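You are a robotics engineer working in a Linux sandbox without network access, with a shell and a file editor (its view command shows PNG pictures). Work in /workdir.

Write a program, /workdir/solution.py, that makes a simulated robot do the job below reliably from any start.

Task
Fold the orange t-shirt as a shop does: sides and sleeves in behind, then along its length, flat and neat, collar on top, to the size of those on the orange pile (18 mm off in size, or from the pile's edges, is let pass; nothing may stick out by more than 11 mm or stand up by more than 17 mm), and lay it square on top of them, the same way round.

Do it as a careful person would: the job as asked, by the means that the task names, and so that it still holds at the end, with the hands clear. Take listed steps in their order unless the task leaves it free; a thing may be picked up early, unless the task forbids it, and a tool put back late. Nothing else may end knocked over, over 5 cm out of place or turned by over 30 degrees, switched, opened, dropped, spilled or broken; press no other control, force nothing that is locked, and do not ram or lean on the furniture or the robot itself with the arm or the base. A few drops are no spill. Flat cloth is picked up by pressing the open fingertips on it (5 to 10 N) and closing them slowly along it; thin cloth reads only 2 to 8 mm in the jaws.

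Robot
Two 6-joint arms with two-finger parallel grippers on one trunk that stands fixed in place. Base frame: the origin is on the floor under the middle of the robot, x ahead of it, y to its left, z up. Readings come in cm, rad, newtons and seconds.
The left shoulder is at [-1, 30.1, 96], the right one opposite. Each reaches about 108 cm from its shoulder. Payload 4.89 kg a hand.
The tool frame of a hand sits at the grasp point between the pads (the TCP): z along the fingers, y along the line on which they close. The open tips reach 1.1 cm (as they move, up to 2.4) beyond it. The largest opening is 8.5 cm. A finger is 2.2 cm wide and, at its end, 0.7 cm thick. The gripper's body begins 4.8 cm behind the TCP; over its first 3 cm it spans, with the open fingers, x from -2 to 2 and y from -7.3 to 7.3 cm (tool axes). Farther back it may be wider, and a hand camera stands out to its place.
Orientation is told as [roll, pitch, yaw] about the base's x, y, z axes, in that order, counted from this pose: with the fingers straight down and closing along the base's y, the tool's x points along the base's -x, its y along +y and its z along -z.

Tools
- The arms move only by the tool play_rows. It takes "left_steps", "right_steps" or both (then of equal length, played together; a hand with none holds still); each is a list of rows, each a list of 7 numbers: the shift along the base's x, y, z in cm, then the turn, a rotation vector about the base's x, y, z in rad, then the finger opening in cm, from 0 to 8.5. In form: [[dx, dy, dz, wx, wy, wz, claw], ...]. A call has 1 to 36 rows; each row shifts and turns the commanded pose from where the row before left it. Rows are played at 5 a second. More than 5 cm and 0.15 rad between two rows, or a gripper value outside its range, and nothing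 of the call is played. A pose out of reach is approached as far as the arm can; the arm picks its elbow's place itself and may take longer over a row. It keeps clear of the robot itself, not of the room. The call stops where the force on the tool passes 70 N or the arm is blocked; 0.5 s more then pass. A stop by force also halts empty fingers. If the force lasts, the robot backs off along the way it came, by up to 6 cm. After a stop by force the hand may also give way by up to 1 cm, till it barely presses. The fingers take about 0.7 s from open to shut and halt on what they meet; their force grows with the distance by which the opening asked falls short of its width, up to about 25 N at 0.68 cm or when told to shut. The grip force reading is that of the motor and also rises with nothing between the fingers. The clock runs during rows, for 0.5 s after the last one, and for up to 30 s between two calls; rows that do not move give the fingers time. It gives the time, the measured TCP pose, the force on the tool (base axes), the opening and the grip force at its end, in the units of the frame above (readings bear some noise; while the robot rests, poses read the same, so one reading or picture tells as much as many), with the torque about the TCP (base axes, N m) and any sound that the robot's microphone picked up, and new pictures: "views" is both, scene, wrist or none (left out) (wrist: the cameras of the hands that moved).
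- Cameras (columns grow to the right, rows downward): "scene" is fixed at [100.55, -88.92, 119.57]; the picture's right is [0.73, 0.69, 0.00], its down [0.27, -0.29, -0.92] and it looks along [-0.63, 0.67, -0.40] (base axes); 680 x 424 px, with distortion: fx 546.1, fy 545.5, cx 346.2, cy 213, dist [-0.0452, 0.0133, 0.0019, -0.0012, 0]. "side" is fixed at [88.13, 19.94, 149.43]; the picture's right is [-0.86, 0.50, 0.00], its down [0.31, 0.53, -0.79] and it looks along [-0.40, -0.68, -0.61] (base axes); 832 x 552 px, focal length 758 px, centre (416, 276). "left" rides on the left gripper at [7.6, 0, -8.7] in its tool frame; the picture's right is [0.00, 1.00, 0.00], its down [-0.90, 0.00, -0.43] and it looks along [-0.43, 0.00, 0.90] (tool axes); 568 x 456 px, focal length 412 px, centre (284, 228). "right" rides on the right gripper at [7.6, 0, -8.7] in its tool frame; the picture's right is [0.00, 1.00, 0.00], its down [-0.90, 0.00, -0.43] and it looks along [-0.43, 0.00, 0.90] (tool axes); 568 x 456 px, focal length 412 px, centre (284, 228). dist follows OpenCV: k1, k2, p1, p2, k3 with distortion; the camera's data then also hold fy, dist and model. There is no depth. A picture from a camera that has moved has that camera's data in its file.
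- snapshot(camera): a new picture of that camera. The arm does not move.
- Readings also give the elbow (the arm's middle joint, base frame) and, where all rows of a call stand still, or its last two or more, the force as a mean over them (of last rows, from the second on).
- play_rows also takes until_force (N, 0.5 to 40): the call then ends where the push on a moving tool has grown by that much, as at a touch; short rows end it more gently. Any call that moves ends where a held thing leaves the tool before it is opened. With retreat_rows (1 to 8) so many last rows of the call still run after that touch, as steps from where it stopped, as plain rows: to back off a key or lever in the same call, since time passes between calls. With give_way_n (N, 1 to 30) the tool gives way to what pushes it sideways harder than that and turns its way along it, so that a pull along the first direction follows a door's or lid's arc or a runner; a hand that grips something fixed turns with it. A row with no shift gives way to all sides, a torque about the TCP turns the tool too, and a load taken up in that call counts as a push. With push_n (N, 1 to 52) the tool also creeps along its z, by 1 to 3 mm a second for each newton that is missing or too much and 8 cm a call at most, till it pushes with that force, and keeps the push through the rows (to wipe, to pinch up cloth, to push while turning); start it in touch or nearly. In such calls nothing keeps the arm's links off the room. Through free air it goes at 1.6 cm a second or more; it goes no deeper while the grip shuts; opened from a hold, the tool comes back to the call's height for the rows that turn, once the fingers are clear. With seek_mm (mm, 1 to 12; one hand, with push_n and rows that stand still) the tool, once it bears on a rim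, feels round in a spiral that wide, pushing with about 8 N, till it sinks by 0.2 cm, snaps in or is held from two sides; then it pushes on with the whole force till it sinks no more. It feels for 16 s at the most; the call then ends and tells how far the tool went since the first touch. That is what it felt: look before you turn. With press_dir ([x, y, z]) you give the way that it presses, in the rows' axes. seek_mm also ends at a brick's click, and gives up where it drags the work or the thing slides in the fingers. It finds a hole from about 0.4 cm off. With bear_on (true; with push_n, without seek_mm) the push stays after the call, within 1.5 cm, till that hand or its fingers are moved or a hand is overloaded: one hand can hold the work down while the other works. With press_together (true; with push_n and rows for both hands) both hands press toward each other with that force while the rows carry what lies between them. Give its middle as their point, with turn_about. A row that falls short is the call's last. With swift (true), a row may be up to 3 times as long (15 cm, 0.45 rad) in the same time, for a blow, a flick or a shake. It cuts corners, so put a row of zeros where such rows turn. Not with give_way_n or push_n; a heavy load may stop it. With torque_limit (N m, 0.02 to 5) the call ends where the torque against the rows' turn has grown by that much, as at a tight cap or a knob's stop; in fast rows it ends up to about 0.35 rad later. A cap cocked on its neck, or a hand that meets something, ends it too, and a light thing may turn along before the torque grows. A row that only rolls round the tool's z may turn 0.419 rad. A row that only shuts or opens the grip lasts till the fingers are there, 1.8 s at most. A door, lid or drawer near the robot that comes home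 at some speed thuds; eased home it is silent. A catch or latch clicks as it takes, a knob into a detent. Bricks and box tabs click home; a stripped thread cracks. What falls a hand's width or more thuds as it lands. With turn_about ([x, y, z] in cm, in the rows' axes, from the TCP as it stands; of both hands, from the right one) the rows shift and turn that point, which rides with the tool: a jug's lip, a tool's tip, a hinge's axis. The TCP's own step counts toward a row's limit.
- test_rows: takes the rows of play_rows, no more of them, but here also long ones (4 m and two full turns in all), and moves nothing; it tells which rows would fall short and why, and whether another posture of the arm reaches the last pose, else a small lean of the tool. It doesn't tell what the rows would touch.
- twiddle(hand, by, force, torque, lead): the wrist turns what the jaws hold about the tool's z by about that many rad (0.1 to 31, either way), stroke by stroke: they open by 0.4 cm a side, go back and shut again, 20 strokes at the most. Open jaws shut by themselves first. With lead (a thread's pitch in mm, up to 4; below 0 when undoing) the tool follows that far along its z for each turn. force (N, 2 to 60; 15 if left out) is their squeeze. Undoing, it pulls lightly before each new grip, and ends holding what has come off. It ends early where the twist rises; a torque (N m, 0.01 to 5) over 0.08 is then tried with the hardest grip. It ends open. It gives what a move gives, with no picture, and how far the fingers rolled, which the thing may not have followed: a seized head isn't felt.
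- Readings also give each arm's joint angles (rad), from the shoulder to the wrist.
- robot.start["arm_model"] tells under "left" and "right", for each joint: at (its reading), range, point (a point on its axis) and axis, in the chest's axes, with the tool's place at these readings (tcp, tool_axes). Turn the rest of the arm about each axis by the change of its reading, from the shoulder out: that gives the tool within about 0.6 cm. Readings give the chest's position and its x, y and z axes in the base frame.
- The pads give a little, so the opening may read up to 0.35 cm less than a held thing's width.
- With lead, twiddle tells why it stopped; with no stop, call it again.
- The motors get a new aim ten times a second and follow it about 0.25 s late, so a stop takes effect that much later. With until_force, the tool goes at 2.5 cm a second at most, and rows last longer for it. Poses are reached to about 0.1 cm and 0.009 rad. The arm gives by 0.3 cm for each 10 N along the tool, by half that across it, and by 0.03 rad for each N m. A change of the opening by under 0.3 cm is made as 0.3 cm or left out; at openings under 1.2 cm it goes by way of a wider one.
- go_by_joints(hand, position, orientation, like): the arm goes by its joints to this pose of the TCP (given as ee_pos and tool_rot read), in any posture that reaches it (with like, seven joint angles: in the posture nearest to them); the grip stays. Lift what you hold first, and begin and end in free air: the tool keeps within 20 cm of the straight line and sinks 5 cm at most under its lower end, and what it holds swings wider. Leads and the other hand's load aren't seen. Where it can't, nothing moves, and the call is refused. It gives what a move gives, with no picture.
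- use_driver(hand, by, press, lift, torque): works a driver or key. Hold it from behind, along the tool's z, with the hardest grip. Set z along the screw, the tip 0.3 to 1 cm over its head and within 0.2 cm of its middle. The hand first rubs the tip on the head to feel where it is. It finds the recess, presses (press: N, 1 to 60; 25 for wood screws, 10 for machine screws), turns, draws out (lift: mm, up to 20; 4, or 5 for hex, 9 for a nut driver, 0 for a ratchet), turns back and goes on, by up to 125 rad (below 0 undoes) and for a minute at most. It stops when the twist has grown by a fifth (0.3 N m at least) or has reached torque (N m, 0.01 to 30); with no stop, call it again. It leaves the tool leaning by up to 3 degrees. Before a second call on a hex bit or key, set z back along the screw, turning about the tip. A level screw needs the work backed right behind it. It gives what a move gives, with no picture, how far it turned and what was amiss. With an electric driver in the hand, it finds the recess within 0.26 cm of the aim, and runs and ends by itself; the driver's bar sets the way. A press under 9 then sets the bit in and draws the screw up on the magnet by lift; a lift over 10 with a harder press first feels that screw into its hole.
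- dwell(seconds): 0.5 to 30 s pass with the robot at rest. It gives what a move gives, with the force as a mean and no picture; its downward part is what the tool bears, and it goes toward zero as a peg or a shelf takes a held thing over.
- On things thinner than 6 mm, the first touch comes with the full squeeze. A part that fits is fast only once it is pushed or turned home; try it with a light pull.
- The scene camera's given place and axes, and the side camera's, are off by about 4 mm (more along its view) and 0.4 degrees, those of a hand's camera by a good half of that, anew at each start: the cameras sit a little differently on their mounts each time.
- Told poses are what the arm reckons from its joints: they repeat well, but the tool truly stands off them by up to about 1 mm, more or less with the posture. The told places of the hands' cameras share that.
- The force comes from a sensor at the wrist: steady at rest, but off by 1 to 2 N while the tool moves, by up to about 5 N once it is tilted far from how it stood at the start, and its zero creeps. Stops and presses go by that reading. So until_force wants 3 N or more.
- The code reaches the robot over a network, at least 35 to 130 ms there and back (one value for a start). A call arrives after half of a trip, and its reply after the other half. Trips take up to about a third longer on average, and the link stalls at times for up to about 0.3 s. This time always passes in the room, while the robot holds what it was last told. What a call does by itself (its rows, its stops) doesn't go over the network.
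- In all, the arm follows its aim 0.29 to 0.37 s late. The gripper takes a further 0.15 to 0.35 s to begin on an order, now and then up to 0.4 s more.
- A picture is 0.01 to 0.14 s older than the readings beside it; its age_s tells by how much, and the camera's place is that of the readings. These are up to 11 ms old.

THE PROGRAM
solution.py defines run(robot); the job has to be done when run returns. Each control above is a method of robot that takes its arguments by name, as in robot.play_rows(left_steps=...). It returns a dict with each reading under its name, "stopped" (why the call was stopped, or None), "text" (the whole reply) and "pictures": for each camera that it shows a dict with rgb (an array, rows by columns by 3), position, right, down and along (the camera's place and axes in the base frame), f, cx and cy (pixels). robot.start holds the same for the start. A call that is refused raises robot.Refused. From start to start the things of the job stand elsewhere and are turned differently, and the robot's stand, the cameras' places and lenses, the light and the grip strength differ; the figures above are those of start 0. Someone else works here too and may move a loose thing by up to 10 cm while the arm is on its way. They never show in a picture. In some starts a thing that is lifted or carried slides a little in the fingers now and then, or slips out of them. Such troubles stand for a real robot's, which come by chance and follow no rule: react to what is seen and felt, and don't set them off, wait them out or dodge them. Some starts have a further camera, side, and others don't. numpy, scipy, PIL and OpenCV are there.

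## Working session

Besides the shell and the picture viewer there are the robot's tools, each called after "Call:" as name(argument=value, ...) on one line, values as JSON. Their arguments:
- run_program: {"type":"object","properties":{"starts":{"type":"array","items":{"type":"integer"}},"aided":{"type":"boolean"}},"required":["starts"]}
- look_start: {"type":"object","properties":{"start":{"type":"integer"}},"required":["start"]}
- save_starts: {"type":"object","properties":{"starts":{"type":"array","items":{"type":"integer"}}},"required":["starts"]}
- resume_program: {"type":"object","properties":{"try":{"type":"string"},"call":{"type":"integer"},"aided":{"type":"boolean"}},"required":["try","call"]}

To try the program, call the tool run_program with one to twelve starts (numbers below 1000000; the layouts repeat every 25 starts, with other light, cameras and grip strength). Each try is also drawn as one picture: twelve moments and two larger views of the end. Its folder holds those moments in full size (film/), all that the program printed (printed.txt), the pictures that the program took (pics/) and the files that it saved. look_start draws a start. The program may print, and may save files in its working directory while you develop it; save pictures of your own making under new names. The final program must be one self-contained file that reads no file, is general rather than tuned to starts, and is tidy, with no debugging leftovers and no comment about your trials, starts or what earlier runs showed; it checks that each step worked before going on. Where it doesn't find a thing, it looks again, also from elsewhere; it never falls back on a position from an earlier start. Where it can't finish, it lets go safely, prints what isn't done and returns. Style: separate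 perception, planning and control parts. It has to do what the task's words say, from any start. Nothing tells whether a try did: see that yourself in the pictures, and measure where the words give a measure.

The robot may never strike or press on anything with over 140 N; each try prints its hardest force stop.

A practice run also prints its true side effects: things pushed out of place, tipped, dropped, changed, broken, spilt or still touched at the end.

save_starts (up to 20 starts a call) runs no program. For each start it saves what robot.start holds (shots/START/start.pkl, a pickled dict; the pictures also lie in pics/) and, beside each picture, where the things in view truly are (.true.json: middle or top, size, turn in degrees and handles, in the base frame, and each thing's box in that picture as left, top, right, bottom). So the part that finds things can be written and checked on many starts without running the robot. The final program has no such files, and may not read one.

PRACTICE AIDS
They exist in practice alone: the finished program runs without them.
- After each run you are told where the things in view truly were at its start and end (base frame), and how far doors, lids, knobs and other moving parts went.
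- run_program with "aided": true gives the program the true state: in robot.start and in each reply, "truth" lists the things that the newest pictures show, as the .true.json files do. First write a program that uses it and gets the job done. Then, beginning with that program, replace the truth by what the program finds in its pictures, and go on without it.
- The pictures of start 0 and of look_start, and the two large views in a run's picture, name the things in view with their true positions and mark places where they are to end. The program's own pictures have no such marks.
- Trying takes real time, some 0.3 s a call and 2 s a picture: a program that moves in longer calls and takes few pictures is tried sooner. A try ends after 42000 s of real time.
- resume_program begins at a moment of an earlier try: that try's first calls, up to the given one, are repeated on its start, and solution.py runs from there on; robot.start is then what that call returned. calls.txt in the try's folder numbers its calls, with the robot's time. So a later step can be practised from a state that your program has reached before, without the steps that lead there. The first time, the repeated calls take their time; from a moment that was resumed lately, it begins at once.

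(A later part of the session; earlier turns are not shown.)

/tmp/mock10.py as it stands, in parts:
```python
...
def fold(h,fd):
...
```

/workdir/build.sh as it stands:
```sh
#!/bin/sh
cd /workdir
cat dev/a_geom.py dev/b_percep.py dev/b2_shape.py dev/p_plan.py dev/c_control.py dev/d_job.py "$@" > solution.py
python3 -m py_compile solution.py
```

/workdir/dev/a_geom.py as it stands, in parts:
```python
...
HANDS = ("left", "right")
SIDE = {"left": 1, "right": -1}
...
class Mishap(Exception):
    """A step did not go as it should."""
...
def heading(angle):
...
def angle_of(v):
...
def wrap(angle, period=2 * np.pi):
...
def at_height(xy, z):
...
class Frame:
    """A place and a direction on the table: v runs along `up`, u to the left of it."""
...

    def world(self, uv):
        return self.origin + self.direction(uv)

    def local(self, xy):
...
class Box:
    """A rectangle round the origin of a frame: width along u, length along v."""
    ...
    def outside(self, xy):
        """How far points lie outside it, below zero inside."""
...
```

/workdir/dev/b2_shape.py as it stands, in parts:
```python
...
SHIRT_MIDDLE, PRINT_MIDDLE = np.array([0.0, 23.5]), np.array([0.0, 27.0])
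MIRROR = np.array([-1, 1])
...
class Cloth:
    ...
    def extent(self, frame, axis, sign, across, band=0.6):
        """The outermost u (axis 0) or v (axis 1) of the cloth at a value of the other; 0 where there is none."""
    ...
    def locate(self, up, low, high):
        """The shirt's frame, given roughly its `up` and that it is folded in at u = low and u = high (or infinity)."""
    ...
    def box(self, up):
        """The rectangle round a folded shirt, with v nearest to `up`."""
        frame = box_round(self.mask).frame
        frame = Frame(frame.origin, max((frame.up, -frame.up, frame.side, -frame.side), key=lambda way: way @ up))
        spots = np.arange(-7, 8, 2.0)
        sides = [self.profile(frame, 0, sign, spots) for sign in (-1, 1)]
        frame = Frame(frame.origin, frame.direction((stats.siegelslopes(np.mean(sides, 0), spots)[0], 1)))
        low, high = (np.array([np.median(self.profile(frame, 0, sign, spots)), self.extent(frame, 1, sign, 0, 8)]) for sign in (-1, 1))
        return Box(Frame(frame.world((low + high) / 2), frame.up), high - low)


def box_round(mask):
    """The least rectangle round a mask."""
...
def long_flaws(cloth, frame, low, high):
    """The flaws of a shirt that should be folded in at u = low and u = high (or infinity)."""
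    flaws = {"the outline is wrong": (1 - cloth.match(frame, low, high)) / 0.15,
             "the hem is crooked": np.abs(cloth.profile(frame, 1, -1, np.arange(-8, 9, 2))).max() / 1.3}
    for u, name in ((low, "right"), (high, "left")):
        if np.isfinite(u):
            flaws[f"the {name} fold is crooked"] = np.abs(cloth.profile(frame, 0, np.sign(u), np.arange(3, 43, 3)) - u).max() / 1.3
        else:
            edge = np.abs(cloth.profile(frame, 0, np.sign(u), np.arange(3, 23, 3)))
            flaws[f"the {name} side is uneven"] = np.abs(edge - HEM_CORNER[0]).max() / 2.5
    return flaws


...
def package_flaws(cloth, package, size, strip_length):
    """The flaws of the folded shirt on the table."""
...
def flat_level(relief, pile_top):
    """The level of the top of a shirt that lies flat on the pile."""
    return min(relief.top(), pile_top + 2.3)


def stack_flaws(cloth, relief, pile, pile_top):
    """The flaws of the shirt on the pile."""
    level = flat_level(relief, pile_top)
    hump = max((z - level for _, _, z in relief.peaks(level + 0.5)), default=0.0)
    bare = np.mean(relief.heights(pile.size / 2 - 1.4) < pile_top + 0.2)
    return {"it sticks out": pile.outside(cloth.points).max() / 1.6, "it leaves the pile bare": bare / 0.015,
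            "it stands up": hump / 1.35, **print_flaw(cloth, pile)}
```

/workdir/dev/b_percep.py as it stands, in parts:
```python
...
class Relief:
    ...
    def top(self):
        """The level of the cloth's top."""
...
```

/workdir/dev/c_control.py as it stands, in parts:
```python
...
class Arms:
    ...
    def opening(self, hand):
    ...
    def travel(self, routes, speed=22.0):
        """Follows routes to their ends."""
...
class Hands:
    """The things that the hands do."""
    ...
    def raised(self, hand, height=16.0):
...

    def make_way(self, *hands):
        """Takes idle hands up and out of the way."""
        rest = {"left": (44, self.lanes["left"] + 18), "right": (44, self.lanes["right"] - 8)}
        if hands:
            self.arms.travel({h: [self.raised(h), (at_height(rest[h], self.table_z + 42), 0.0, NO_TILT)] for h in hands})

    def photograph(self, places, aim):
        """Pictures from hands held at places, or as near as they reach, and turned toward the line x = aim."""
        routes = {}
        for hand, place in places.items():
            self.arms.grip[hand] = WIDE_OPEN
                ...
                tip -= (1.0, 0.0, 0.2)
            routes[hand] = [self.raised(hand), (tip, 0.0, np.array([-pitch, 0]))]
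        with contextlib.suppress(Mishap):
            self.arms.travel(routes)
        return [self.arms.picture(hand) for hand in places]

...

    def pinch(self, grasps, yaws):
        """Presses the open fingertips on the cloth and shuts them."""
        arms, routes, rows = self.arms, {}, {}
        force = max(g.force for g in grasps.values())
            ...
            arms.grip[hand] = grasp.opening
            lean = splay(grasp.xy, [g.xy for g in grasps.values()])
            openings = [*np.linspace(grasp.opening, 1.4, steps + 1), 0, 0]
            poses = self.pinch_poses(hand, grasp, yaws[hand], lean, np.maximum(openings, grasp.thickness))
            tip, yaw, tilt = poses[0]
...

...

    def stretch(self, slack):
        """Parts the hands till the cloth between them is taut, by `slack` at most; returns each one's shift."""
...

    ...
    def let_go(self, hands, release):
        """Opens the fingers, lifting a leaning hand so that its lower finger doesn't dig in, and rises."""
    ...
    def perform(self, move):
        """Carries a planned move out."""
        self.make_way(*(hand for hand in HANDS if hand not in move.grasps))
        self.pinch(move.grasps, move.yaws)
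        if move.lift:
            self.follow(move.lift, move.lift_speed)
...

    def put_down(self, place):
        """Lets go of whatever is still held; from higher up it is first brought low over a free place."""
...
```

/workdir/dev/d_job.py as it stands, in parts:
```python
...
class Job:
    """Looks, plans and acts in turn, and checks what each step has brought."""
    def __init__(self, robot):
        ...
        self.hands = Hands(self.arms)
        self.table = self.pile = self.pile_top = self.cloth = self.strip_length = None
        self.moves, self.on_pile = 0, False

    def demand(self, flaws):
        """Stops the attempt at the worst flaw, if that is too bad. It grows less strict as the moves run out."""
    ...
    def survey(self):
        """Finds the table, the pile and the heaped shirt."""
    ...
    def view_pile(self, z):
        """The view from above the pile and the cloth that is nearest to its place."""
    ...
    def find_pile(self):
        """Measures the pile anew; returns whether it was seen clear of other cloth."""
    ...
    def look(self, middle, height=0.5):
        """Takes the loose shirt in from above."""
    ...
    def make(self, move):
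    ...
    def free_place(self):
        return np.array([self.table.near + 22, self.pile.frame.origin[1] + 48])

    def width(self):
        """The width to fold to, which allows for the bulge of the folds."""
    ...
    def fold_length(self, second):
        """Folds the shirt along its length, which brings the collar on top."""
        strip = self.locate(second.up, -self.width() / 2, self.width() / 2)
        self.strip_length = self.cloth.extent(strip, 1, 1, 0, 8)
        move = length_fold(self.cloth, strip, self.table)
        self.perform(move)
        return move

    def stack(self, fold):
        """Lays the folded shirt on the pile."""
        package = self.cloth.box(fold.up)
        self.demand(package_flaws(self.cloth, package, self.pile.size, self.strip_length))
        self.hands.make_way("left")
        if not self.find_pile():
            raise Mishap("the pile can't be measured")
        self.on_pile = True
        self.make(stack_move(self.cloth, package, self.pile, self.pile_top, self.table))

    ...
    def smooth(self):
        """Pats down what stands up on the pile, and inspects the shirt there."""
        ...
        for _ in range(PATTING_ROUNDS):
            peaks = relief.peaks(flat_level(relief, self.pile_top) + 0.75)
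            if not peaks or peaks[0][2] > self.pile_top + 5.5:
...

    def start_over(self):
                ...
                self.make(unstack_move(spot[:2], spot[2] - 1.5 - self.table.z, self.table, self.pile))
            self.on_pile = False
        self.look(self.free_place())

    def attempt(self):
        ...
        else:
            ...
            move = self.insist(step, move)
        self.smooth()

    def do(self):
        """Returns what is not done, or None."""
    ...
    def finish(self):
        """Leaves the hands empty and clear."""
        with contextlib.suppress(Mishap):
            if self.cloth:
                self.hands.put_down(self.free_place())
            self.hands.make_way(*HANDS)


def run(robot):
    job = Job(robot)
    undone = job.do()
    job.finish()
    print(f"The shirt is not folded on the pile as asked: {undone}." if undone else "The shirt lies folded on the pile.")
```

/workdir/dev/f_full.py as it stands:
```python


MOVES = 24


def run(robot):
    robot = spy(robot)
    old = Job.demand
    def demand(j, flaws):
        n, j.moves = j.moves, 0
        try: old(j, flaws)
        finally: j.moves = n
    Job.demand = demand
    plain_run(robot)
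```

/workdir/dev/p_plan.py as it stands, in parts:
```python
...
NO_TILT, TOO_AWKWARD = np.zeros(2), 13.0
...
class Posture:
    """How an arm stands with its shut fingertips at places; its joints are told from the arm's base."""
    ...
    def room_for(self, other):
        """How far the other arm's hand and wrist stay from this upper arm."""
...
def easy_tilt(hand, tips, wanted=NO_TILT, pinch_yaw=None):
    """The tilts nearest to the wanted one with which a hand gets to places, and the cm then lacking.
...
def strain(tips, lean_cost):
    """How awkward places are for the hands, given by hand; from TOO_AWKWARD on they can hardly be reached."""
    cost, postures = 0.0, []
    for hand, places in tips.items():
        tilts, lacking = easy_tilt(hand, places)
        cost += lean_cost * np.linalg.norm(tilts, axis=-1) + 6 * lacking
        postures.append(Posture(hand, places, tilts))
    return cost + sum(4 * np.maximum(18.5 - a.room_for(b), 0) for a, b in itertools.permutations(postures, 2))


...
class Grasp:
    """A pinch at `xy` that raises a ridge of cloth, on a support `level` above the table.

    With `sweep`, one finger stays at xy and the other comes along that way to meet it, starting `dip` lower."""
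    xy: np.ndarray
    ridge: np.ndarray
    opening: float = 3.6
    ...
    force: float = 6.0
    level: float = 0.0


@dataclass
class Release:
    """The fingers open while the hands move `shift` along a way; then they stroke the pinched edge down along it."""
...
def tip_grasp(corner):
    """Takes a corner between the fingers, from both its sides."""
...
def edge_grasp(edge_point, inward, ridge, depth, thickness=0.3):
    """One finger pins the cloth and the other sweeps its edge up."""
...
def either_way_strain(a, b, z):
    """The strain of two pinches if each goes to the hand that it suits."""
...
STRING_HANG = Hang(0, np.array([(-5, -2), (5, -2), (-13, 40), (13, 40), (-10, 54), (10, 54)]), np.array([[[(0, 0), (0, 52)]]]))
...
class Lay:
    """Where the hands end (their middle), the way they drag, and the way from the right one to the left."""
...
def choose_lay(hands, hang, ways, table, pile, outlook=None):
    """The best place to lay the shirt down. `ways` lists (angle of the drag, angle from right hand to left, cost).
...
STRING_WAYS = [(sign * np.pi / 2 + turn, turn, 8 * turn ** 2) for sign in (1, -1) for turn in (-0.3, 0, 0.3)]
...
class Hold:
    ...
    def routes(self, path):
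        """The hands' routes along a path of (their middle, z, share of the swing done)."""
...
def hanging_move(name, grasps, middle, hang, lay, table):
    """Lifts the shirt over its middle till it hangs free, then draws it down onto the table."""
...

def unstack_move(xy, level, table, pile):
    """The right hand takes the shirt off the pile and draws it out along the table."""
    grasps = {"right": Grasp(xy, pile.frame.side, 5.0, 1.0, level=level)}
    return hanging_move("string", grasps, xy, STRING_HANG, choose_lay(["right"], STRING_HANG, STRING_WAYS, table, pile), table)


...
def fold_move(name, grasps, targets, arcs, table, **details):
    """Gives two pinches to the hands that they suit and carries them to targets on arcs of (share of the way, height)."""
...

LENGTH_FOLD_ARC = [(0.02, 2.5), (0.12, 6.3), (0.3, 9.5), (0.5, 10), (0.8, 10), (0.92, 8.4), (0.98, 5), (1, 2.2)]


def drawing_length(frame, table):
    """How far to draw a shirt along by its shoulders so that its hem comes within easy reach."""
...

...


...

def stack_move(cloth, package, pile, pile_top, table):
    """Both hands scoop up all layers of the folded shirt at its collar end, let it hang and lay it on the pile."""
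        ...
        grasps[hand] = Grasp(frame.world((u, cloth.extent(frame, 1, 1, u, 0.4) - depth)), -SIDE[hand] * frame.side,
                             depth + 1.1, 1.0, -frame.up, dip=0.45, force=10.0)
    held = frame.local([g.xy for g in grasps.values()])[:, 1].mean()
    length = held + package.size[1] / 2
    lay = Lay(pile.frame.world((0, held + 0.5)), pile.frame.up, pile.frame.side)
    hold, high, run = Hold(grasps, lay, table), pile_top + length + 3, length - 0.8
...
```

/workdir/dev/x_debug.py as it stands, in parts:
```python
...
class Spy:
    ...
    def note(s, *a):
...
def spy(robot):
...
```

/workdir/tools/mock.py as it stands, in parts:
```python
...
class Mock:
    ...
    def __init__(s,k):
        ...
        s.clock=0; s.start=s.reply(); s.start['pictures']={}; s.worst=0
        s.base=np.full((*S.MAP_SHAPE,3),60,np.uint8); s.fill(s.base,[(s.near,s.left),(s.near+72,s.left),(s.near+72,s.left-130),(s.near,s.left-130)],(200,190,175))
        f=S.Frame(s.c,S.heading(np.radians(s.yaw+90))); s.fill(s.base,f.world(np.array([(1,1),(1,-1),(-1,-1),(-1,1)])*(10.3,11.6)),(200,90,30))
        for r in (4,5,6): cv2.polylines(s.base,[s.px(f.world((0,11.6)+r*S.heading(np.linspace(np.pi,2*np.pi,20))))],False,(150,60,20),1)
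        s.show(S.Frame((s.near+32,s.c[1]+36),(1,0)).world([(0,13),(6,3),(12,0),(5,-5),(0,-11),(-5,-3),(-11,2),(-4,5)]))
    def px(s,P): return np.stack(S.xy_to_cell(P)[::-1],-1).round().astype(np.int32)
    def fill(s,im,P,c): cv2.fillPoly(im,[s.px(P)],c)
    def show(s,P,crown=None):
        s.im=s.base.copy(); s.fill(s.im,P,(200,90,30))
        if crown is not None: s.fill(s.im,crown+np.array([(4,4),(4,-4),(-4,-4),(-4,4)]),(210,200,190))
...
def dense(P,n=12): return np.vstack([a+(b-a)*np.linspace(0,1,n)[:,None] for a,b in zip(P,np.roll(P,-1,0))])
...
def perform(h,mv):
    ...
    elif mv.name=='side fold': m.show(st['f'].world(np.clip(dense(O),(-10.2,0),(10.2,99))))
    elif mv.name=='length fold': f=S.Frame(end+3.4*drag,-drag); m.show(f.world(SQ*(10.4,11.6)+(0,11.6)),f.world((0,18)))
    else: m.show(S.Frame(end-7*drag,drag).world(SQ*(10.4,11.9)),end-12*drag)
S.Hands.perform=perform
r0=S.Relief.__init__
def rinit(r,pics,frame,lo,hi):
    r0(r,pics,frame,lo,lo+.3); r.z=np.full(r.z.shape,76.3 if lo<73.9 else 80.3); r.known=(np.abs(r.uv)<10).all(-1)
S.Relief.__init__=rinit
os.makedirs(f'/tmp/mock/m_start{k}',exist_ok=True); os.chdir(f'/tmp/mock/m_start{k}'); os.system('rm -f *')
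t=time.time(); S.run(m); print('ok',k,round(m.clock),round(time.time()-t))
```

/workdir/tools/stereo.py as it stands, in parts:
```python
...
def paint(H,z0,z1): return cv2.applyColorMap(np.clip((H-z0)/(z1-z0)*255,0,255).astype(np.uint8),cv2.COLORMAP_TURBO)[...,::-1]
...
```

```bash
cd /workdir && cat > /tmp/e2.py <<'EOF'
import sys; sys.path.insert(0,'/tmp'); from sub import sub
sub('dev/p_plan.py',
'''        cost += lean_cost * np.linalg.norm(tilts, axis=-1) + 6 * lacking
        postures.append(Posture(hand, places, tilts))
    return cost + sum(4 * np.maximum(18.5 - a.room_for(b), 0) for a, b in itertools.permutations(postures, 2))
''','''        leaning += np.linalg.norm(tilts, axis=-1)
        cost += 6 * lacking
        postures.append(Posture(hand, places, tilts))
    cost += sum(4 * np.maximum(18.5 - a.room_for(b), 0) for a, b in itertools.permutations(postures, 2))
    return lean_cost * leaning + cost + 25 * (cost >= TOO_AWKWARD)
''',
'''    cost, postures = 0.0, []
''','''    leaning, cost, postures = 0.0, 0.0, []
''',
'''    With `sweep`, one finger stays at xy and the other comes along that way to meet it, starting `dip` lower."""
''','''    With `sweep`, one finger stays at xy and the other comes along that way to meet it, starting `dip` lower.
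    The jaws hold at least `bulk` if it has caught all the layers that it should."""
''',
'''    level: float = 0.0
''','''    level: float = 0.0
    bulk: float = 0.0
''',
'''def unstack_move(xy, level, table, pile):
    """The right hand takes the shirt off the pile and draws it out along the table."""
    grasps = {"right": Grasp(xy, pile.frame.side, 5.0, 1.0, level=level)}
    return hanging_move("string", grasps, xy, STRING_HANG, choose_lay(["right"], STRING_HANG, STRING_WAYS, table, pile), table)
''','''def free_place(table, pile):
    """A place on the table that is clear of the pile and suits both hands."""
    return np.array([table.near + 22, max(pile.frame.origin[1] + 43, -15)])


def unstack_move(xy, level, table, pile):
    """The right hand takes the shirt off the pile and lets it sink on the table."""
    grasps = {"right": Grasp(xy, pile.frame.side, 5.0, 1.0, level=level)}
    lay = Lay(free_place(table, pile), 0.15 * heading(np.pi / 2), heading(0))
    return hanging_move("unstack", grasps, xy, STRING_HANG, lay, table)
''')
s=open('dev/p_plan.py').read()
a=s.index('def drawing_length'); b=s.index('def stack_move')
s=s[:a]+'''def shoulder_grasps(cloth, frame):
    """The pinches at both shoulders of a shirt whose sides are folded in."""
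    spots = [cloth.extent(frame, 0, sign, 40) - sign * 1.9 for sign in (1, -1)]
    return [edge_grasp(frame.world((u, cloth.extent(frame, 1, 1, u, 0.3))), -frame.up, frame.side, SHOULDER_DEPTH, 0.7) for u in spots]


def drawing_move(cloth, frame, table, pile):
    """Draws the shirt along by its shoulders till its hem is within easy reach; None if it already is."""
    def cost(length):
        hem, shoulders = (frame.world([(8, v + length), (-8, v + length)]) for v in (-2, 44))
        astray = max(table.near + 2 - shoulders[:, 0].min(), shoulders[:, 1].max() + 3 - table.left, 7 - pile.outside(shoulders).min(), 0)
        return either_way_strain(*hem, table.z) + 0.3 * either_way_strain(*shoulders, table.z) + 5 * astray + 0.2 * length + 3 * (length > 0)

    length, grasps = min((0, 5, 8, 11, 14, 17, 20), key=cost), shoulder_grasps(cloth, frame)
    if not length:
        return None
    return fold_move("drawing", grasps, [g.xy + (length + 1) * frame.up for g in grasps], [[(0, 1.5), (1, 1.5)]] * 2, table,
                     release=Release(frame.up, shift=1.6, stroke=3.0), outcome=frame.world(SHIRT_MIDDLE + (0, length)),
                     height=0.8, up=frame.up, lay_speed=12)


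def length_fold(cloth, frame, table):
    """Folds the shoulders down to the hem, which brings the collar on top. The low arc keeps the sleeves in place."""
    grasps = shoulder_grasps(cloth, frame)
    held = frame.local([g.xy for g in grasps])
    targets = frame.world((0, held[:, 1].mean() + SHOULDER_DEPTH - 0.5) - held * MIRROR)
    return fold_move("length fold", grasps, targets, [LENGTH_FOLD_ARC] * 2, table, release=Release(-frame.up, shift=1.6, stroke=3.0),
                     outcome=frame.world((0, 12)), height=1.2, up=-frame.up, lay_speed=20)


def reaching_shift(pile, pile_top):
    """How far the pile must be slid to its left for the left hand to get to its collar end."""
    for shift in range(0, 60, 3):
        tilt, lacking = easy_tilt("left", at_height(pile.frame.world((shift + 7.7, 8)), pile_top + 2.2))
        if lacking < 1 and (shift == 0 or np.linalg.norm(tilt) < 0.8):
            return shift
    raise Mishap("the pile can't be reached with both hands")


'''+s[b:]
s=s.replace('LENGTH_FOLD_ARC = [','SHOULDER_DEPTH = 3.0\nLENGTH_FOLD_ARC = [')
s=s.replace('dip=0.45, force=10.0)','dip=0.45, force=10.0, bulk=0.55)').replace('pile.frame.world((0, held + 0.5))','pile.frame.world((0.3, held + 0.5))')
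open('dev/p_plan.py','w').write(s)

sub('dev/b2_shape.py',
'np.arange(-8, 9, 2))).max() / 1.3}','np.arange(-8, 9, 2))).max() / 1.6}',
'np.arange(3, 43, 3)) - u).max() / 1.3','np.arange(3, 43, 3)) - u).max() / 1.5',
'pile_top + 2.3)','pile_top + 2.2)','.max() / 1.6, "it leaves','.max() / 1.55, "it leaves','hump / 1.35','hump / 1.05')

sub('dev/c_control.py',
'''    def make_way(self, *hands):
        """Takes idle hands up and out of the way."""
        rest = {"left": (44, self.lanes["left"] + 18), "right": (44, self.lanes["right"] - 8)}
        if hands:
            self.arms.travel({h: [self.raised(h), (at_height(rest[h], self.table_z + 42), 0.0, NO_TILT)] for h in hands})
''','''    def untangle(self):
        """Draws one hand after the other level toward its own side, for arms that are in each other's way."""
        for hand, limit in (("left", self.lanes["left"] + 40), ("right", self.lanes["right"] - 8)):
            tip, yaw, tilt = self.raised(hand, 8)
            aside = np.clip(SIDE[hand] * (limit - tip[1]), 0, 25) * np.array([0, SIDE[hand], 0])
            with contextlib.suppress(Mishap):
                self.arms.travel({hand: [(tip + share * aside, yaw, tilt) for share in (0.1, 1)]})

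    def fly(self, goals):
        """Takes empty hands up and over to goals, given as (tip, yaw, tilt)."""
        try:
            self.arms.travel({hand: [self.raised(hand), goal] for hand, goal in goals.items()})
        except Mishap:
            self.untangle()
            self.arms.travel({hand: [self.raised(hand), goal] for hand, goal in goals.items()})

    def make_way(self, *hands):
        """Takes idle hands out of the way."""
        rest = {"left": (44, self.lanes["left"] + 18), "right": (44, self.lanes["right"] - 8)}
        if hands:
            self.fly({hand: (at_height(rest[hand], self.table_z + 42), 0.0, NO_TILT) for hand in hands})
''',
'''        routes = {}
        for hand, place in places.items():''','''        goals = {}
        for hand, place in places.items():''',
'''            routes[hand] = [self.raised(hand), (tip, 0.0, np.array([-pitch, 0]))]
        with contextlib.suppress(Mishap):
            self.arms.travel(routes)
''','''            goals[hand] = tip, 0.0, np.array([-pitch, 0])
        with contextlib.suppress(Mishap):
            self.fly(goals)
''',
'''    def pinch(self, grasps, yaws):
        """Presses the open fingertips on the cloth and shuts them."""
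''','''    def pinch(self, move, hands):
        """Presses the open fingertips on the cloth and shuts them."""
        grasps = {hand: move.grasps[hand] for hand in hands}
''',
'''[g.xy for g in grasps.values()])
            openings''','''[g.xy for g in move.grasps.values()])
            openings''',
'grasp, yaws[hand], lean','grasp, move.yaws[hand], lean',
'''        self.pinch(move.grasps, move.yaws)
''','''        self.pinch(move, move.grasps)
        scant = [hand for hand, grasp in move.grasps.items() if self.arms.opening(hand) < grasp.bulk]
        if scant:
            self.let_go(scant, Release(stroke=0.0))
            self.pinch(move, scant)
''',
'''    def stretch(self, slack):''','''    def push(self, hand, box, way, length):
        """Slides a stack along one of its axes, with both fingertips against the foot of its side."""
        self.arms.grip[hand] = 8.0
        behind = box.frame.origin - way * (np.abs(box.frame.local(box.frame.origin + way)) @ box.size / 2 + 1.3)

        def route(*steps):
            return {hand: [(at_height(behind + along * way, self.table_z + height), wrap(angle_of(way), np.pi), 0.25 * way)
                           for along, height in steps]}

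        self.fly({hand: route((-3, 18))[hand][0]})
        self.arms.travel(route((-3, 5), (-3, -0.2)), 12)
        self.arms.travel(route(*((along, -0.2) for along in np.linspace(0, length, 5))), 7)
        self.arms.travel(route((length - 3, 0.5), (length - 4, 18)), 12)

    def stretch(self, slack):''')

sub('dev/d_job.py',
'''        self.table = self.pile = self.pile_top = self.cloth = self.strip_length = None
''','''        self.table = self.pile = self.pile_top = self.pile_home = self.cloth = self.strip_length = None
''',
'''        return np.array([self.table.near + 22, self.pile.frame.origin[1] + 48])
''','''        return free_place(self.table, self.pile)
''',
'''        strip = self.locate(second.up, -self.width() / 2, self.width() / 2)
''','''        strip = self.locate(second.up, -self.width() / 2, self.width() / 2)
        drawing = drawing_move(self.cloth, strip, self.table, self.pile)
        if drawing:
            self.perform(drawing)
            strip = self.locate(strip.up, -self.width() / 2, self.width() / 2)
''',
'''    def stack(self, fold):
        """Lays the folded shirt on the pile."""
        package = self.cloth.box(fold.up)
        self.demand(package_flaws(self.cloth, package, self.pile.size, self.strip_length))
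        self.hands.make_way("left")
        if not self.find_pile():
            raise Mishap("the pile can't be measured")
        self.on_pile = True
''','''    def package(self, fold):
        """The rectangle of the folded shirt on the table, which must be neat."""
        package = self.cloth.box(fold.up)
        self.demand(package_flaws(self.cloth, package, self.pile.size, self.strip_length))
        return package

    def slide_pile(self, way, length):
        """Slides the pile along one of its axes and sees where it has got to."""
        self.hands.make_way("left")
        self.hands.push("right", self.pile, way, length)
        self.pile.frame.origin += length * way
        seen = box_round(self.view_pile(self.pile_top - 1.2)[1])
        self.pile = Box(Frame(seen.frame.origin, seen.frame.axis_nearest(self.pile.frame.up)), self.pile.size)

    def restore_pile(self):
        """Slides the pile back if it has been fetched."""
        for _ in range(4 if self.pile_home is not None else 0):
            offset = self.pile_home - self.pile.frame.origin
            way = self.pile.frame.axis_nearest(offset)
            if np.linalg.norm(offset) < 2.5:
                self.pile_home = None
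                return
            self.slide_pile(way, way @ offset)
        if self.pile_home is not None:
            raise Mishap("the pile is not back in its place")

    def stack(self, fold):
        """Lays the folded shirt on the pile, which is first fetched nearer if the left hand can't get to it."""
        package = self.package(fold)
        self.hands.make_way("left")
        measured, shift = self.find_pile(), reaching_shift(self.pile, self.pile_top)
        if measured and shift:
            self.pile_home = self.pile.frame.origin.copy() if self.pile_home is None else self.pile_home
            self.slide_pile(self.pile.frame.side, shift)
            measured = self.find_pile()
            self.look(package.frame.origin, fold.height)
            package = self.package(fold)
        if not measured:
            raise Mishap("the pile can't be measured")
        self.on_pile = True
''',
'''            self.on_pile = False
        self.look''','''            self.on_pile = False
        self.restore_pile()
        self.look''',
'''        self.smooth()

    def do''','''        self.smooth()

    def do''',
'''        """Leaves the hands empty and clear."""
        with contextlib.suppress(Mishap):
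            if self.cloth:
                self.hands.put_down(self.free_place())
            self.hands.make_way(*HANDS)
''','''        """Leaves the pile in its place and the hands empty and clear. Returns what is not done, or None."""
        try:
            if self.cloth:
                self.hands.put_down(self.free_place())
                self.restore_pile()
            self.hands.make_way(*HANDS)
        except Mishap as mishap:
            return str(mishap)
''',
'''    undone = job.do()
    job.finish()
    print(f"The shirt is not folded on the pile as asked: {undone}." if undone else "The shirt lies folded on the pile.")
''','''    undone = [trouble for trouble in (job.do(), job.finish()) if trouble]
    print(f"The job is not done as asked: {'; '.join(undone)}." if undone else "The shirt lies folded on the pile.")
''',
'flat_level(relief, self.pile_top) + 0.75','flat_level(relief, self.pile_top) + 0.7')
sub('dev/a_geom.py','''    def world(self, uv):''','''    def axis_nearest(self, way):
        return max((self.up, -self.up, self.side, -self.side), key=lambda axis: axis @ way)

    def world(self, uv):''')
sub('dev/b2_shape.py','max((frame.up, -frame.up, frame.side, -frame.side), key=lambda way: way @ up))','frame.axis_nearest(up))')
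EOF
python3 /tmp/e2.py && ./build.sh dev/x_debug.py dev/f_full.py && for k in 3 6; do python3 tools/mock.py $k; grep -E "^MOVE|DEMAND|PUTDOWN" /tmp/mock/m_start$k/log.txt | cut -c1-200; done
```

```text
The shirt lies folded on the pile.
ok 3 238 8
MOVE string {'left': ([73.9, -1.1], [55.5, -10.2, 75.3])} way [ 0. -1.] slack 0.0
MOVE ends {'left': ([55.5, 37.6], [40.5, 40.4, 75.3]), 'right': ([55.5, -10.1], [40.5, -6.8, 75.3])} way [-1.  0.] slack 8.8
MOVE hem {'left': ([72.5, 32.4], [90.7, 12.1, 75.3]), 'right': ([72.5, 1.2], [75.3, -14.5, 75.3])} way [ 0.87 -0.5 ] slack 0.8
MOVE crease {'left': ([43.2, 9.7], [63.0, 37.2, 75.3]), 'right': ([78.3, -10.7], [83.0, 2.4, 75.3])} way [0.87 0.5 ] slack 2.5
  DEMAND 0 {'the outline is wrong': 0.06, 'the hem is crooked': 0.08, 'the right fold is crooked': 0.07, 'the left side is uneven': 0.11}
MOVE side fold {'left': ([37.7, 13.0], [61.0, 26.4, 75.5]), 'right': ([61.3, -10.4], [69.5, -5.7, 75.5])} way [0.87 0.5 ] slack 0.0
  DEMAND 0 {'the outline is wrong': 0.05, 'the hem is crooked': 0.08, 'the right fold is crooked': 0.07, 'the left fold is crooked': 0.04}
MOVE length fold {'left': ([61.5, 36.0], [81.2, 1.8, 76.2]), 'right': ([47.1, 27.6], [66.6, -6.4, 76.2])} way [ 0.5  -0.87] slack 0.0
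  DEMAND 0 {'the size is wrong': 0.44, 'the shoulders miss the hem': 0.63, 'a side is crooked': 0.2, "the front isn't on top": 0.13}
MOVE stack {'left': ([80.0, 2.4], [66.0, -30.5, 80.3]), 'right': ([66.6, -5.4], [63.5, -45.8, 80.3])} way [ 0.99 -0.16] slack 0.0
  DEMAND 0 {'it sticks out': 0.2, 'it leaves the pile bare': 0.0, 'it stands up': 0.0, "the front isn't on top": 0.13}
PUTDOWN None
Attempt 1 fell short: the right fold is crooked.
Attempt 2 fell short: the right fold is crooked.
Attempt 3 fell short: the right fold is crooked.
Attempt 4 fell short: the right fold is crooked.
The job is not done as asked: the right fold is crooked.
ok 6 658 28
MOVE string {'left': ([89.1, 6.1], [71.0, -2.9, 75.3])} way [ 0. -1.] slack 0.0
MOVE ends {'left': ([71.0, 45.1], [95.1, 41.4, 75.3]), 'right': ([71.0, -2.6], [86.9, -5.1, 75.3])} way [ 0.98 -0.17] slack 8.8
MOVE hem {'left': ([62.2, 39.0], [101.2, 16.4, 75.3]), 'right': ([56.6, 8.3], [85.8, -10.2, 75.3])} way [ 0.87 -0.5 ] slack 0.8
MOVE crease {'left': ([53.7, 14.2], [73.1, 39.5, 75.3]), 'right': ([88.9, -6.2], [98.9, 8.7, 75.3])} way [0.77 0.64] slack 2.5
  DEMAND 0 {'the outline is wrong': 0.06, 'the hem is crooked': 0.08, 'the right fold is crooked': 0.08, 'the left side is uneven': 0.1}
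MOVE side fold {'left': ([52.5, 11.4], [73.0, 28.7, 75.5]), 'right': ([79.8, -7.8], [87.3, -1.5, 75.5])} way [0.77 0.64] slack 0.0
  DEMAND 0 {'the outline is wrong': 0.04, 'the hem is crooked': 0.1, 'the right fold is crooked': 0.09, 'the left fold is crooked': 0.1}
MOVE drawing {'left': ([71.9, 37.9], [62.3, 49.5, 75.5]), 'right': ([59.3, 27.3], [49.7, 38.8, 75.5])} way [-0.64  0.77] slack 0.0
  DEMAND 0 {'the outline is wrong': 3.2, 'the hem is crooked': 0.02, 'the right fold is crooked': 6.82, 'the left fold is crooked': 6.82}
PUTDOWN None
MOVE string {'left': ([74.1, 36.4], [71.0, -2.9, 75.3])} way [ 0. -1.] slack 0.0
MOVE ends {'left': ([71.0, 45.1], [95.1, 41.4, 75.3]), 'right': ([71.0, -2.6], [86.9, -5.1, 75.3])} way [ 0.98 -0.17] slack 8.8
MOVE hem {'left': ([62.2, 39.0], [101.2, 16.4, 75.3]), 'right': ([56.6, 8.3], [85.8, -10.2, 75.3])} way [ 0.87 -0.5 ] slack 0.8
MOVE crease {'left': ([53.7, 14.2], [73.1, 39.5, 75.3]), 'right': ([88.9, -6.2], [98.9, 8.7, 75.3])} way [0.77 0.64] slack 2.5
  DEMAND 0 {'the outline is wrong': 0.06, 'the hem is crooked': 0.08, 'the right fold is crooked': 0.08, 'the left side is uneven': 0.1}
MOVE side fold {'left': ([52.5, 11.4], [73.0, 28.7, 75.5]), 'right': ([79.8, -7.8], [87.3, -1.5, 75.5])} way [0.77 0.64] slack 0.0
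  DEMAND 0 {'the outline is wrong': 0.04, 'the hem is crooked': 0.1, 'the right fold is crooked': 0.09, 'the left fold is crooked': 0.1}
MOVE drawing {'left': ([71.9, 37.9], [62.3, 49.5, 75.5]), 'right': ([59.3, 27.3], [49.7, 38.8, 75.5])} way [-0.64  0.77] slack 0.0
  DEMAND 0 {'the outline is wrong': 3.2, 'the hem is crooked': 0.02, 'the right fold is crooked': 6.82, 'the left fold is crooked': 6.82}
PUTDOWN None
MOVE string {'left': ([74.1, 36.4], [71.0, -2.9, 75.3])} way [ 0. -1.] slack 0.0
MOVE ends {'left': ([71.0, 45.1], [95.1, 41.4, 75.3]), 'right': ([71.0, -2.6], [86.9, -5.1, 75.3])} way [ 0.98 -0.17] slack 8.8
MOVE hem {'left': ([62.2, 39.0], [101.2, 16.4, 75.3]), 'right': ([56.6, 8.3], [85.8, -10.2, 75.3])} way [ 0.87 -0.5 ] slack 0.8
MOVE crease {'left': ([53.7, 14.2], [73.1, 39.5, 75.3]), 'right': ([88.9, -6.2], [98.9, 8.7, 75.3])} way [0.77 0.64] slack 2.5
  DEMAND 0 {'the outline is wrong': 0.06, 'the hem is crooked': 0.08, 'the right fold is crooked': 0.08, 'the left side is uneven': 0.1}
MOVE side fold {'left': ([52.5, 11.4], [73.0, 28.7, 75.5]), 'right': ([79.8, -7.8], [87.3, -1.5, 75.5])} way [0.77 0.64] slack 0.0
  DEMAND 0 {'the outline is wrong': 0.04, 'the hem is crooked': 0.1, 'the right fold is crooked': 0.09, 'the left fold is crooked': 0.1}
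MOVE drawing {'left': ([71.9, 37.9], [62.3, 49.5, 75.5]), 'right': ([59.3, 27.3], [49.7, 38.8, 75.5])} way [-0.64  0.77] slack 0.0
  DEMAND 0 {'the outline is wrong': 3.2, 'the hem is crooked': 0.02, 'the right fold is crooked': 6.82, 'the left fold is crooked': 6.82}
PUTDOWN None
MOVE string {'left': ([74.1, 36.4], [71.0, -2.9, 75.3])} way [ 0. -1.] slack 0.0
MOVE ends {'left': ([71.0, 45.1], [95.1, 41.4, 75.3]), 'right': ([71.0, -2.6], [86.9, -5.1, 75.3])} way [ 0.98 -0.17] slack 8.8
MOVE hem {'left': ([62.2, 39.0], [101.2, 16.4, 75.3]), 'right': ([56.6, 8.3], [85.8, -10.2, 75.3])} way [ 0.87 -0.5 ] slack 0.8
MOVE crease {'left': ([53.7, 14.2], [73.1, 39.5, 75.3]), 'right': ([88.9, -6.2], [98.9, 8.7, 75.3])} way [0.77 0.64] slack 2.5
  DEMAND 0 {'the outline is wrong': 0.06, 'the hem is crooked': 0.08, 'the right fold is crooked': 0.08, 'the left side is uneven': 0.1}
MOVE side fold {'left': ([52.5, 11.4], [73.0, 28.7, 75.5]), 'right': ([79.8, -7.8], [87.3, -1.5, 75.5])} way [0.77 0.64] slack 0.0
  DEMAND 0 {'the outline is wrong': 0.04, 'the hem is crooked': 0.1, 'the right fold is crooked': 0.09, 'the left fold is crooked': 0.1}
MOVE drawing {'left': ([71.9, 37.9], [62.3, 49.5, 75.5]), 'right': ([59.3, 27.3], [49.7, 38.8, 75.5])} way [-0.64  0.77] slack 0.0
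  DEMAND 0 {'the outline is wrong': 3.2, 'the hem is crooked': 0.02, 'the right fold is crooked': 6.82, 'the left fold is crooked': 6.82}
PUTDOWN None
```

```bash
cd /workdir && cat > /tmp/e3.py <<'EOF'
import sys; sys.path.insert(0,'/tmp'); from sub import sub
sub('dev/d_job.py','''        self.smooth()

    def do''','''        self.smooth()
        if self.pile_home is not None:
            self.restore_pile()
            self.smooth()

    def do''')
sub('tools/mock.py',"    elif mv.name=='length fold'","    elif mv.name=='drawing': st['f']=f=S.Frame(mv.outcome-23.5*mv.up,mv.up); m.show(f.world(np.clip(dense(O),(-10.2,0),(10.2,99))))\n    elif mv.name=='length fold'",
"S.Hands.perform=perform","""S.Hands.perform=perform
pu0=S.Hands.push
def push(h,hand,box,way,length):
    pu0(h,hand,box,way,length); m.c=np.array(m.c)+way*length; P,cr=m.shown; on=np.linalg.norm(P.mean(0)-box.frame.origin)<8
    m.paint(); m.show(P+on*way*length,cr+on*way*length)
S.Hands.push=push""",
"        s.base=np.full(","        s.paint(); s.show(S.Frame((s.near+32,s.c[1]+36),(1,0)).world([(0,13),(6,3),(12,0),(5,-5),(0,-11),(-5,-3),(-11,2),(-4,5)]))\n    def paint(s):\n        s.base=np.full(",
"        s.show(S.Frame((s.near+32,s.c[1]+36),(1,0)).world([(0,13),(6,3),(12,0),(5,-5),(0,-11),(-5,-3),(-11,2),(-4,5)]))\n    def px","    def px",
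"        s.im=s.base.copy();","        s.shown=P,crown; s.im=s.base.copy();")
EOF
python3 /tmp/e3.py; ./build.sh dev/x_debug.py dev/f_full.py && for k in 6 12 0; do python3 tools/mock.py $k; grep -E "^MOVE|DEMAND|PUTDOWN|PILE" /tmp/mock/m_start$k/log.txt | cut -c1-160 | head -24; done
```

```text
The shirt lies folded on the pile.
ok 6 264 8
  PILE True [ 82.6 -29.9] -84.3 [20.9 23.5] top 78.09 Table(z=np.float64(73.98987566744748), near=np.float64(46.0), far=np.float64(118.25), left=np.float64(68.2
MOVE string {'left': ([89.1, 6.1], [71.0, -2.9, 75.3])} way [ 0. -1.] slack 0.0
MOVE ends {'left': ([71.0, 45.1], [95.1, 41.4, 75.3]), 'right': ([71.0, -2.6], [86.9, -5.1, 75.3])} way [ 0.98 -0.17] slack 8.8
MOVE hem {'left': ([62.2, 39.0], [101.2, 16.4, 75.3]), 'right': ([56.6, 8.3], [85.8, -10.2, 75.3])} way [ 0.87 -0.5 ] slack 0.8
MOVE crease {'left': ([53.7, 14.2], [73.1, 39.5, 75.3]), 'right': ([88.9, -6.2], [98.9, 8.7, 75.3])} way [0.77 0.64] slack 2.5
  DEMAND 0 {'the outline is wrong': 0.06, 'the hem is crooked': 0.08, 'the right fold is crooked': 0.08, 'the left side is uneven': 0.1}
MOVE side fold {'left': ([52.5, 11.4], [73.0, 28.7, 75.5]), 'right': ([79.8, -7.8], [87.3, -1.5, 75.5])} way [0.77 0.64] slack 0.0
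  DEMAND 0 {'the outline is wrong': 0.04, 'the hem is crooked': 0.1, 'the right fold is crooked': 0.09, 'the left fold is crooked': 0.1}
MOVE drawing {'left': ([71.9, 37.9], [62.3, 49.5, 75.5]), 'right': ([59.3, 27.3], [49.7, 38.8, 75.5])} way [-0.64  0.77] slack 0.0
  DEMAND 0 {'the outline is wrong': 0.06, 'the hem is crooked': 0.03, 'the right fold is crooked': 0.08, 'the left fold is crooked': 0.06}
MOVE length fold {'left': ([62.9, 48.9], [88.1, 18.6, 76.2]), 'right': ([50.3, 38.1], [75.1, 8.1, 76.2])} way [ 0.64 -0.77] slack 0.0
  DEMAND 0 {'the size is wrong': 0.46, 'the shoulders miss the hem': 0.55, 'a side is crooked': 0.35, "the front isn't on top": 0.14}
  PILE True [ 82.6 -29.9] -84.3 [20.9 23.5] top 78.09 Table(z=np.float64(73.98987566744748), near=np.float64(46.0), far=np.float64(118.25), left=np.float64(68.2
MOVE stack {'left': ([86.8, 19.2], [89.5, -21.0, 80.3]), 'right': ([74.9, 9.1], [91.0, -36.6, 80.3])} way [1.  0.1] slack 0.0
  DEMAND 0 {'it sticks out': 0.02, 'it leaves the pile bare': 0.0, 'it stands up': 0.0, "the front isn't on top": 0.13}
PUTDOWN None
The shirt lies folded on the pile.
ok 12 246 8
  PILE True [ 80.6 -10.2] -65.0 [20.9 23.4] top 78.09 Table(z=np.float64(73.98987566744748), near=np.float64(46.0), far=np.float64(118.25), left=np.float64(80.2
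MOVE string {'left': ([89.1, 25.9], [68.5, 13.8, 75.3])} way [ 0. -1.] slack 0.0
MOVE ends {'left': ([68.5, 61.6], [92.6, 61.0, 75.3]), 'right': ([68.5, 13.9], [84.4, 14.5, 75.3])} way [ 0.98 -0.17] slack 8.8
MOVE hem {'left': ([59.7, 58.8], [101.2, 39.1, 75.3]), 'right': ([54.1, 28.0], [85.8, 12.5, 75.3])} way [ 0.87 -0.5 ] slack 0.8
MOVE crease {'left': ([53.6, 36.8], [77.5, 50.0, 75.3]), 'right': ([88.8, 16.3], [94.5, 13.5, 75.3])} way [0.91 0.42] slack 2.5
  DEMAND 0 {'the outline is wrong': 0.06, 'the hem is crooked': 0.05, 'the right fold is crooked': 0.06, 'the left side is uneven': 0.09}
MOVE side fold {'left': ([50.4, 28.1], [74.6, 39.4, 75.5]), 'right': ([71.8, 2.6], [80.5, 6.7, 75.5])} way [0.91 0.42] slack 0.0
  DEMAND 0 {'the outline is wrong': 0.07, 'the hem is crooked': 0.07, 'the right fold is crooked': 0.09, 'the left fold is crooked': 0.11}
MOVE length fold {'left': ([76.0, 48.9], [92.6, 13.1, 76.2]), 'right': ([60.8, 41.7], [77.3, 6.2, 76.2])} way [ 0.42 -0.91] slack 0.0
  DEMAND 0 {'the size is wrong': 0.56, 'the shoulders miss the hem': 0.36, 'a side is crooked': 0.2, "the front isn't on top": 0.14}
  PILE True [ 80.6 -10.2] -65.0 [20.9 23.4] top 78.09 Table(z=np.float64(73.98987566744748), near=np.float64(46.0), far=np.float64(118.25), left=np.float64(80.2
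MOVE stack {'left': ([91.3, 14.0], [84.0, 0.2, 80.3]), 'right': ([77.1, 7.8], [90.6, -13.8, 80.3])} way [0.91 0.42] slack 0.0
  DEMAND 0 {'it sticks out': 0.15, 'it leaves the pile bare': 0.0, 'it stands up': 0.0, "the front isn't on top": 0.13}
PUTDOWN None
The shirt lies folded on the pile.
ok 0 306 9
  PILE True [ 76. -80.] -76.9 [21.  23.5] top 78.09 Table(z=np.float64(73.98987566744748), near=np.float64(46.0), far=np.float64(118.25), left=np.float64(20.25)
MOVE string {'right': ([89.1, -43.9], [68.5, 7.0, 75.3])} way [0. 1.] slack 0.0
MOVE ends {'left': ([68.5, 6.8], [91.0, 9.7, 75.3]), 'right': ([68.5, -41.1], [91.0, -37.7, 75.3])} way [1. 0.] slack 8.5
MOVE hem {'left': ([59.0, 1.6], [85.8, 14.3, 75.3]), 'right': ([59.0, -29.6], [101.2, -12.3, 75.3])} way [0.87 0.5 ] slack 0.8
MOVE crease {'left': ([88.8, 10.5], [98.5, -2.6, 75.3]), 'right': ([53.7, -10.0], [78.5, -37.4, 75.3])} way [ 0.87 -0.5 ] slack 2.5
  DEMAND 0 {'the outline is wrong': 0.07, 'the hem is crooked': 0.12, 'the right side is uneven': 0.12, 'the left fold is crooked': 0.07}
MOVE side fold {'left': ([76.8, 10.2], [85.0, 5.5, 75.5]), 'right': ([53.3, -13.3], [76.5, -26.6, 75.5])} way [ 0.87 -0.5 ] slack 0.0
  DEMAND 0 {'the outline is wrong': 0.06, 'the hem is crooked': 0.14, 'the right fold is crooked': 0.09, 'the left fold is crooked': 0.08}
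MOVE drawing {'left': ([62.5, -27.8], [53.6, -43.4, 75.5]), 'right': ([77.1, -36.1], [68.2, -51.7, 75.5])} way [-0.5  -0.87] slack 0.0
  DEMAND 0 {'the outline is wrong': 0.08, 'the hem is crooked': 0.05, 'the right fold is crooked': 0.15, 'the left fold is crooked': 0.2}
MOVE length fold {'left': ([54.3, -42.5], [73.3, -8.3, 76.2]), 'right': ([68.8, -50.7], [87.9, -16.4, 76.2])} way [0.49 0.87] slack 0.0
  DEMAND 0 {'the size is wrong': 0.38, 'the shoulders miss the hem': 0.63, 'a side is crooked': 0.27, "the front isn't on top": 0.14}
  PILE True [ 76. -80.] -76.9 [21.  23.5] top 78.09 Table(z=np.float64(73.98987566744748), near=np.float64(46.0), far=np.float64(118.25), left=np.float64(20.25)
  PILE True [ 68.5 -47.9] -76.9 [20.7 23.5] top 78.09 Table(z=np.float64(73.98987566744748), near=np.float64(46.0), far=np.float64(118.25), left=np.float64(20.2
  DEMAND 0 {'the size is wrong': 0.27, 'the shoulders miss the hem': 0.67, 'a side is crooked': 0.19, "the front isn't on top": 0.14}
MOVE stack {'left': ([73.2, -9.4], [74.1, -38.3, 80.3]), 'right': ([86.5, -17.2], [77.6, -53.4, 80.3])} way [0.97 0.23] slack 0.0
  DEMAND 0 {'it sticks out': 0.11, 'it leaves the pile bare': 0.0, 'it stands up': 0.0, "the front isn't on top": 0.13}
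  DEMAND 0 {'it sticks out': 0.39, 'it leaves the pile bare': 0.0, 'it stands up': 0.0, "the front isn't on top": 0.13}
PUTDOWN None
```

```bash
cd /workdir && cat > dev/f_push.py <<'EOF'


def run(robot):
    robot = spy(robot)
    j = Job(robot)
    j.survey()
    c = min(j.cloth.corners, key=lambda c: c.fill)
    j.make(hanging_move("unstack", {"right": tip_grasp(c)}, j.cloth.middle, STRING_HANG, Lay(np.array([70., 2]), 0.15 * heading(np.pi / 2), heading(0)), j.table))
    for shift in (reaching_shift(j.pile, j.pile_top), 20):
        j.pile_home = j.pile.frame.origin.copy()
        SPY.note('SHIFT', shift)
        j.slide_pile(j.pile.frame.side, shift)
        SPY.note('SEEN', j.pile.frame.origin, np.degrees(angle_of(j.pile.frame.up)))
        j.find_pile()
        if shift == 20: j.pile_home += 4 * j.pile.frame.up
        j.restore_pile()
        j.find_pile()
    print(j.finish())
EOF
./build.sh dev/x_debug.py dev/f_push.py
```

```text
(no output)
```

Call:
run_program(starts=[0], aided=true)

```text
start 0: the program crashed; ended at 123 s after 58 calls; force stops 0; side effects: kd pile was pushed out of place; picture: runs/038_start0/film.png
truly, at the start (base frame, cm): orange t-shirt middle [75.2, -42.0, 77.5], its own corners (two of the hem, then the upper outer ends) [[67.1, -41.8, 74.2], [74.6, -39.8, 74.1], [77.1, -51.8, 74.1], [68.9, -34.9, 74.3]], the middle of its top edge [84.6, -47.0, 74.2], 17% lying open
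truly, at the end (base frame, cm): orange t-shirt middle [69.2, -2.9, 77.2], its own corners (two of the hem, then the upper outer ends) [[69.8, -3.4, 74.5], [69.3, 0.9, 74.1], [70.1, -8.6, 74.1], [71.1, 0.3, 79.2]], the middle of its top edge [70.7, -8.9, 77.5], 16% lying open; folded orange t-shirt middle [72.6, -60.3, 75.0], turned -70.0 degrees; folded orange t-shirt middle [71.5, -60.0, 77.1], turned -69.0 degrees
Traceback (most recent call last):
  File "solution.py", line 1814, in run
    j.slide_pile(j.pile.frame.side, shift)
    ~~~~~~~~~~~~^^^^^^^^^^^^^^^^^^^^^^^^^^
  File "solution.py", line 1573, in slide_pile
    self.hands.push("right", self.pile, way, length)
    ~~~~~~~~~~~~~~~^^^^^^^^^^^^^^^^^^^^^^^^^^^^^^^^^
  File "solution.py", line 1356, in push
    self.arms.travel(route((length - 3, 0.5), (length - 4, 18)), 12)
    ~~~~~~~~~~~~~~~~^^^^^^^^^^^^^^^^^^^^^^^^^^^^^^^^^^^^^^^^^^^^^^^^
  File "solution.py", line 1222, in travel
    raise Mishap(stopped)
<run_path>.Mishap: stopped in row 3 (right hand): the held thing left the tool; the commanded pose is now the measured one
```

```bash
cd /workdir && sed -n '/SHIFT/,$p' runs/038_start0/log.txt | grep -v snap | cut -c1-330
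```

```text
SHIFT 33
#36 [730s] t=69.0 n=2   L[44.0,38.0,118.4] [0.0,-0.0,0.0] F[-0.1,-0.6,0.1] o8.47 g0.0
#37 [734s] t=74.7 n=25   R[78.6,-94.3,94.4] [0.2,0.03,-1.35] F[0.5,0.2,0.0] o8.02 g0.1
#38 [735s] t=77.3 n=9   R[78.7,-94.5,76.2] [0.14,0.1,-1.34] F[0.0,-0.1,-0.1] o8.02 g0.0
#39 [744s] t=83.4 n=27   R[71.1,-59.7,76.4] [-0.01,0.25,-1.34] F[0.6,-2.9,5.4] o8.16 g1.8
#40 [746s] t=86.2 n=10   R[71.9,-63.5,94.1] [0.0,0.25,-1.34] F[0.0,0.8,-0.3] o8.02 g0.1
#41 [748s] t=89.3 n=12   R[66.8,-47.8,116.4] [-0.0,0.24,-0.0] F[0.1,0.1,-0.7] o8.53 g0.0
  TRUEPILE [([67.7, -48.3], -72.0), ([68.8, -48.0], -73.0)]
SEEN [ 67.65422821 -48.58475113] 19.025604248046875
#43 [749s] t=90.6 n=2   R[66.3,-48.6,116.4] [0.0,0.24,0.0] F[1.2,0.3,-0.2] o8.53 g0.1
  PILE True [ 67.6 -48.6] -70.6 [20.6 23.1] top 78.23 Table(z=np.float64(74.03989126741618), near=np.float64(45.75), far=np.float64(117.0), left=np.float64(20.25))
#45 [750s] t=91.8 n=2   L[44.0,38.0,118.5] [-0.0,0.0,0.0] F[-0.3,-0.2,-0.2] o8.47 g0.0
#46 [752s] t=94.8 n=11   R[62.5,-34.3,94.4] [0.0,-0.25,-1.23] F[0.4,-0.4,-0.3] o8.02 g0.0
#47 [753s] t=97.3 n=9   R[62.6,-34.2,76.2] [-0.0,-0.26,-1.23] F[0.9,-0.7,0.2] o8.02 g0.0
#48 [762s] t=103.5 n=27   R[74.3,-67.6,76.1] [-0.0,-0.25,-1.23] F[0.3,0.6,0.0] o8.02 g0.2
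#49 [764s] t=106.2 n=10   R[72.9,-63.6,94.3] [-0.0,-0.25,-1.23] F[0.5,-1.0,-0.6] o8.02 g0.0
#50 [766s] t=109.2 n=11   R[70.7,-79.0,115.2] [0.0,0.12,0.0] F[0.5,0.1,-0.6] o8.53 g0.0
  TRUEPILE [([77.8, -78.1], -75.0), ([79.0, -77.7], -75.0)]
#52 [767s] t=110.5 n=2   R[70.0,-78.6,115.2] [0.0,0.12,-0.01] F[0.9,0.5,-0.5] o8.53 g0.0
  PILE True [ 77.7 -78.5] -73.3 [20.6 23.2] top 78.23 Table(z=np.float64(74.03989126741618), near=np.float64(45.75), far=np.float64(117.0), left=np.float64(20.25))
SHIFT 20
#54 [768s] t=111.9 n=2   L[44.0,38.0,118.4] [-0.0,-0.0,0.0] F[-0.1,-0.5,0.1] o8.47 g0.0
#55 [770s] t=114.9 n=11   R[81.3,-92.7,94.3] [0.22,-0.02,-1.28] F[-0.5,-0.6,0.1] o8.02 g0.1
#56 [771s] t=117.5 n=9   R[81.7,-92.6,76.3] [0.16,0.06,-1.28] F[-0.5,0.1,0.0] o8.02 g0.1
#57 [778s] t=121.9 n=18   R[75.4,-71.2,76.7] [0.0,0.25,-1.27] F[2.5,-4.7,9.9] o8.33 g4.7
#58 [779s] t=123.0 n=10  stopped in row 3 (right hand): the held thing left the tool; the commanded pose is now the measured one R[76.2,-73.9,78.8] [-0.0,0.25,-1.28] F[0.7,0.8,0.0] o7.96 g0.0
```

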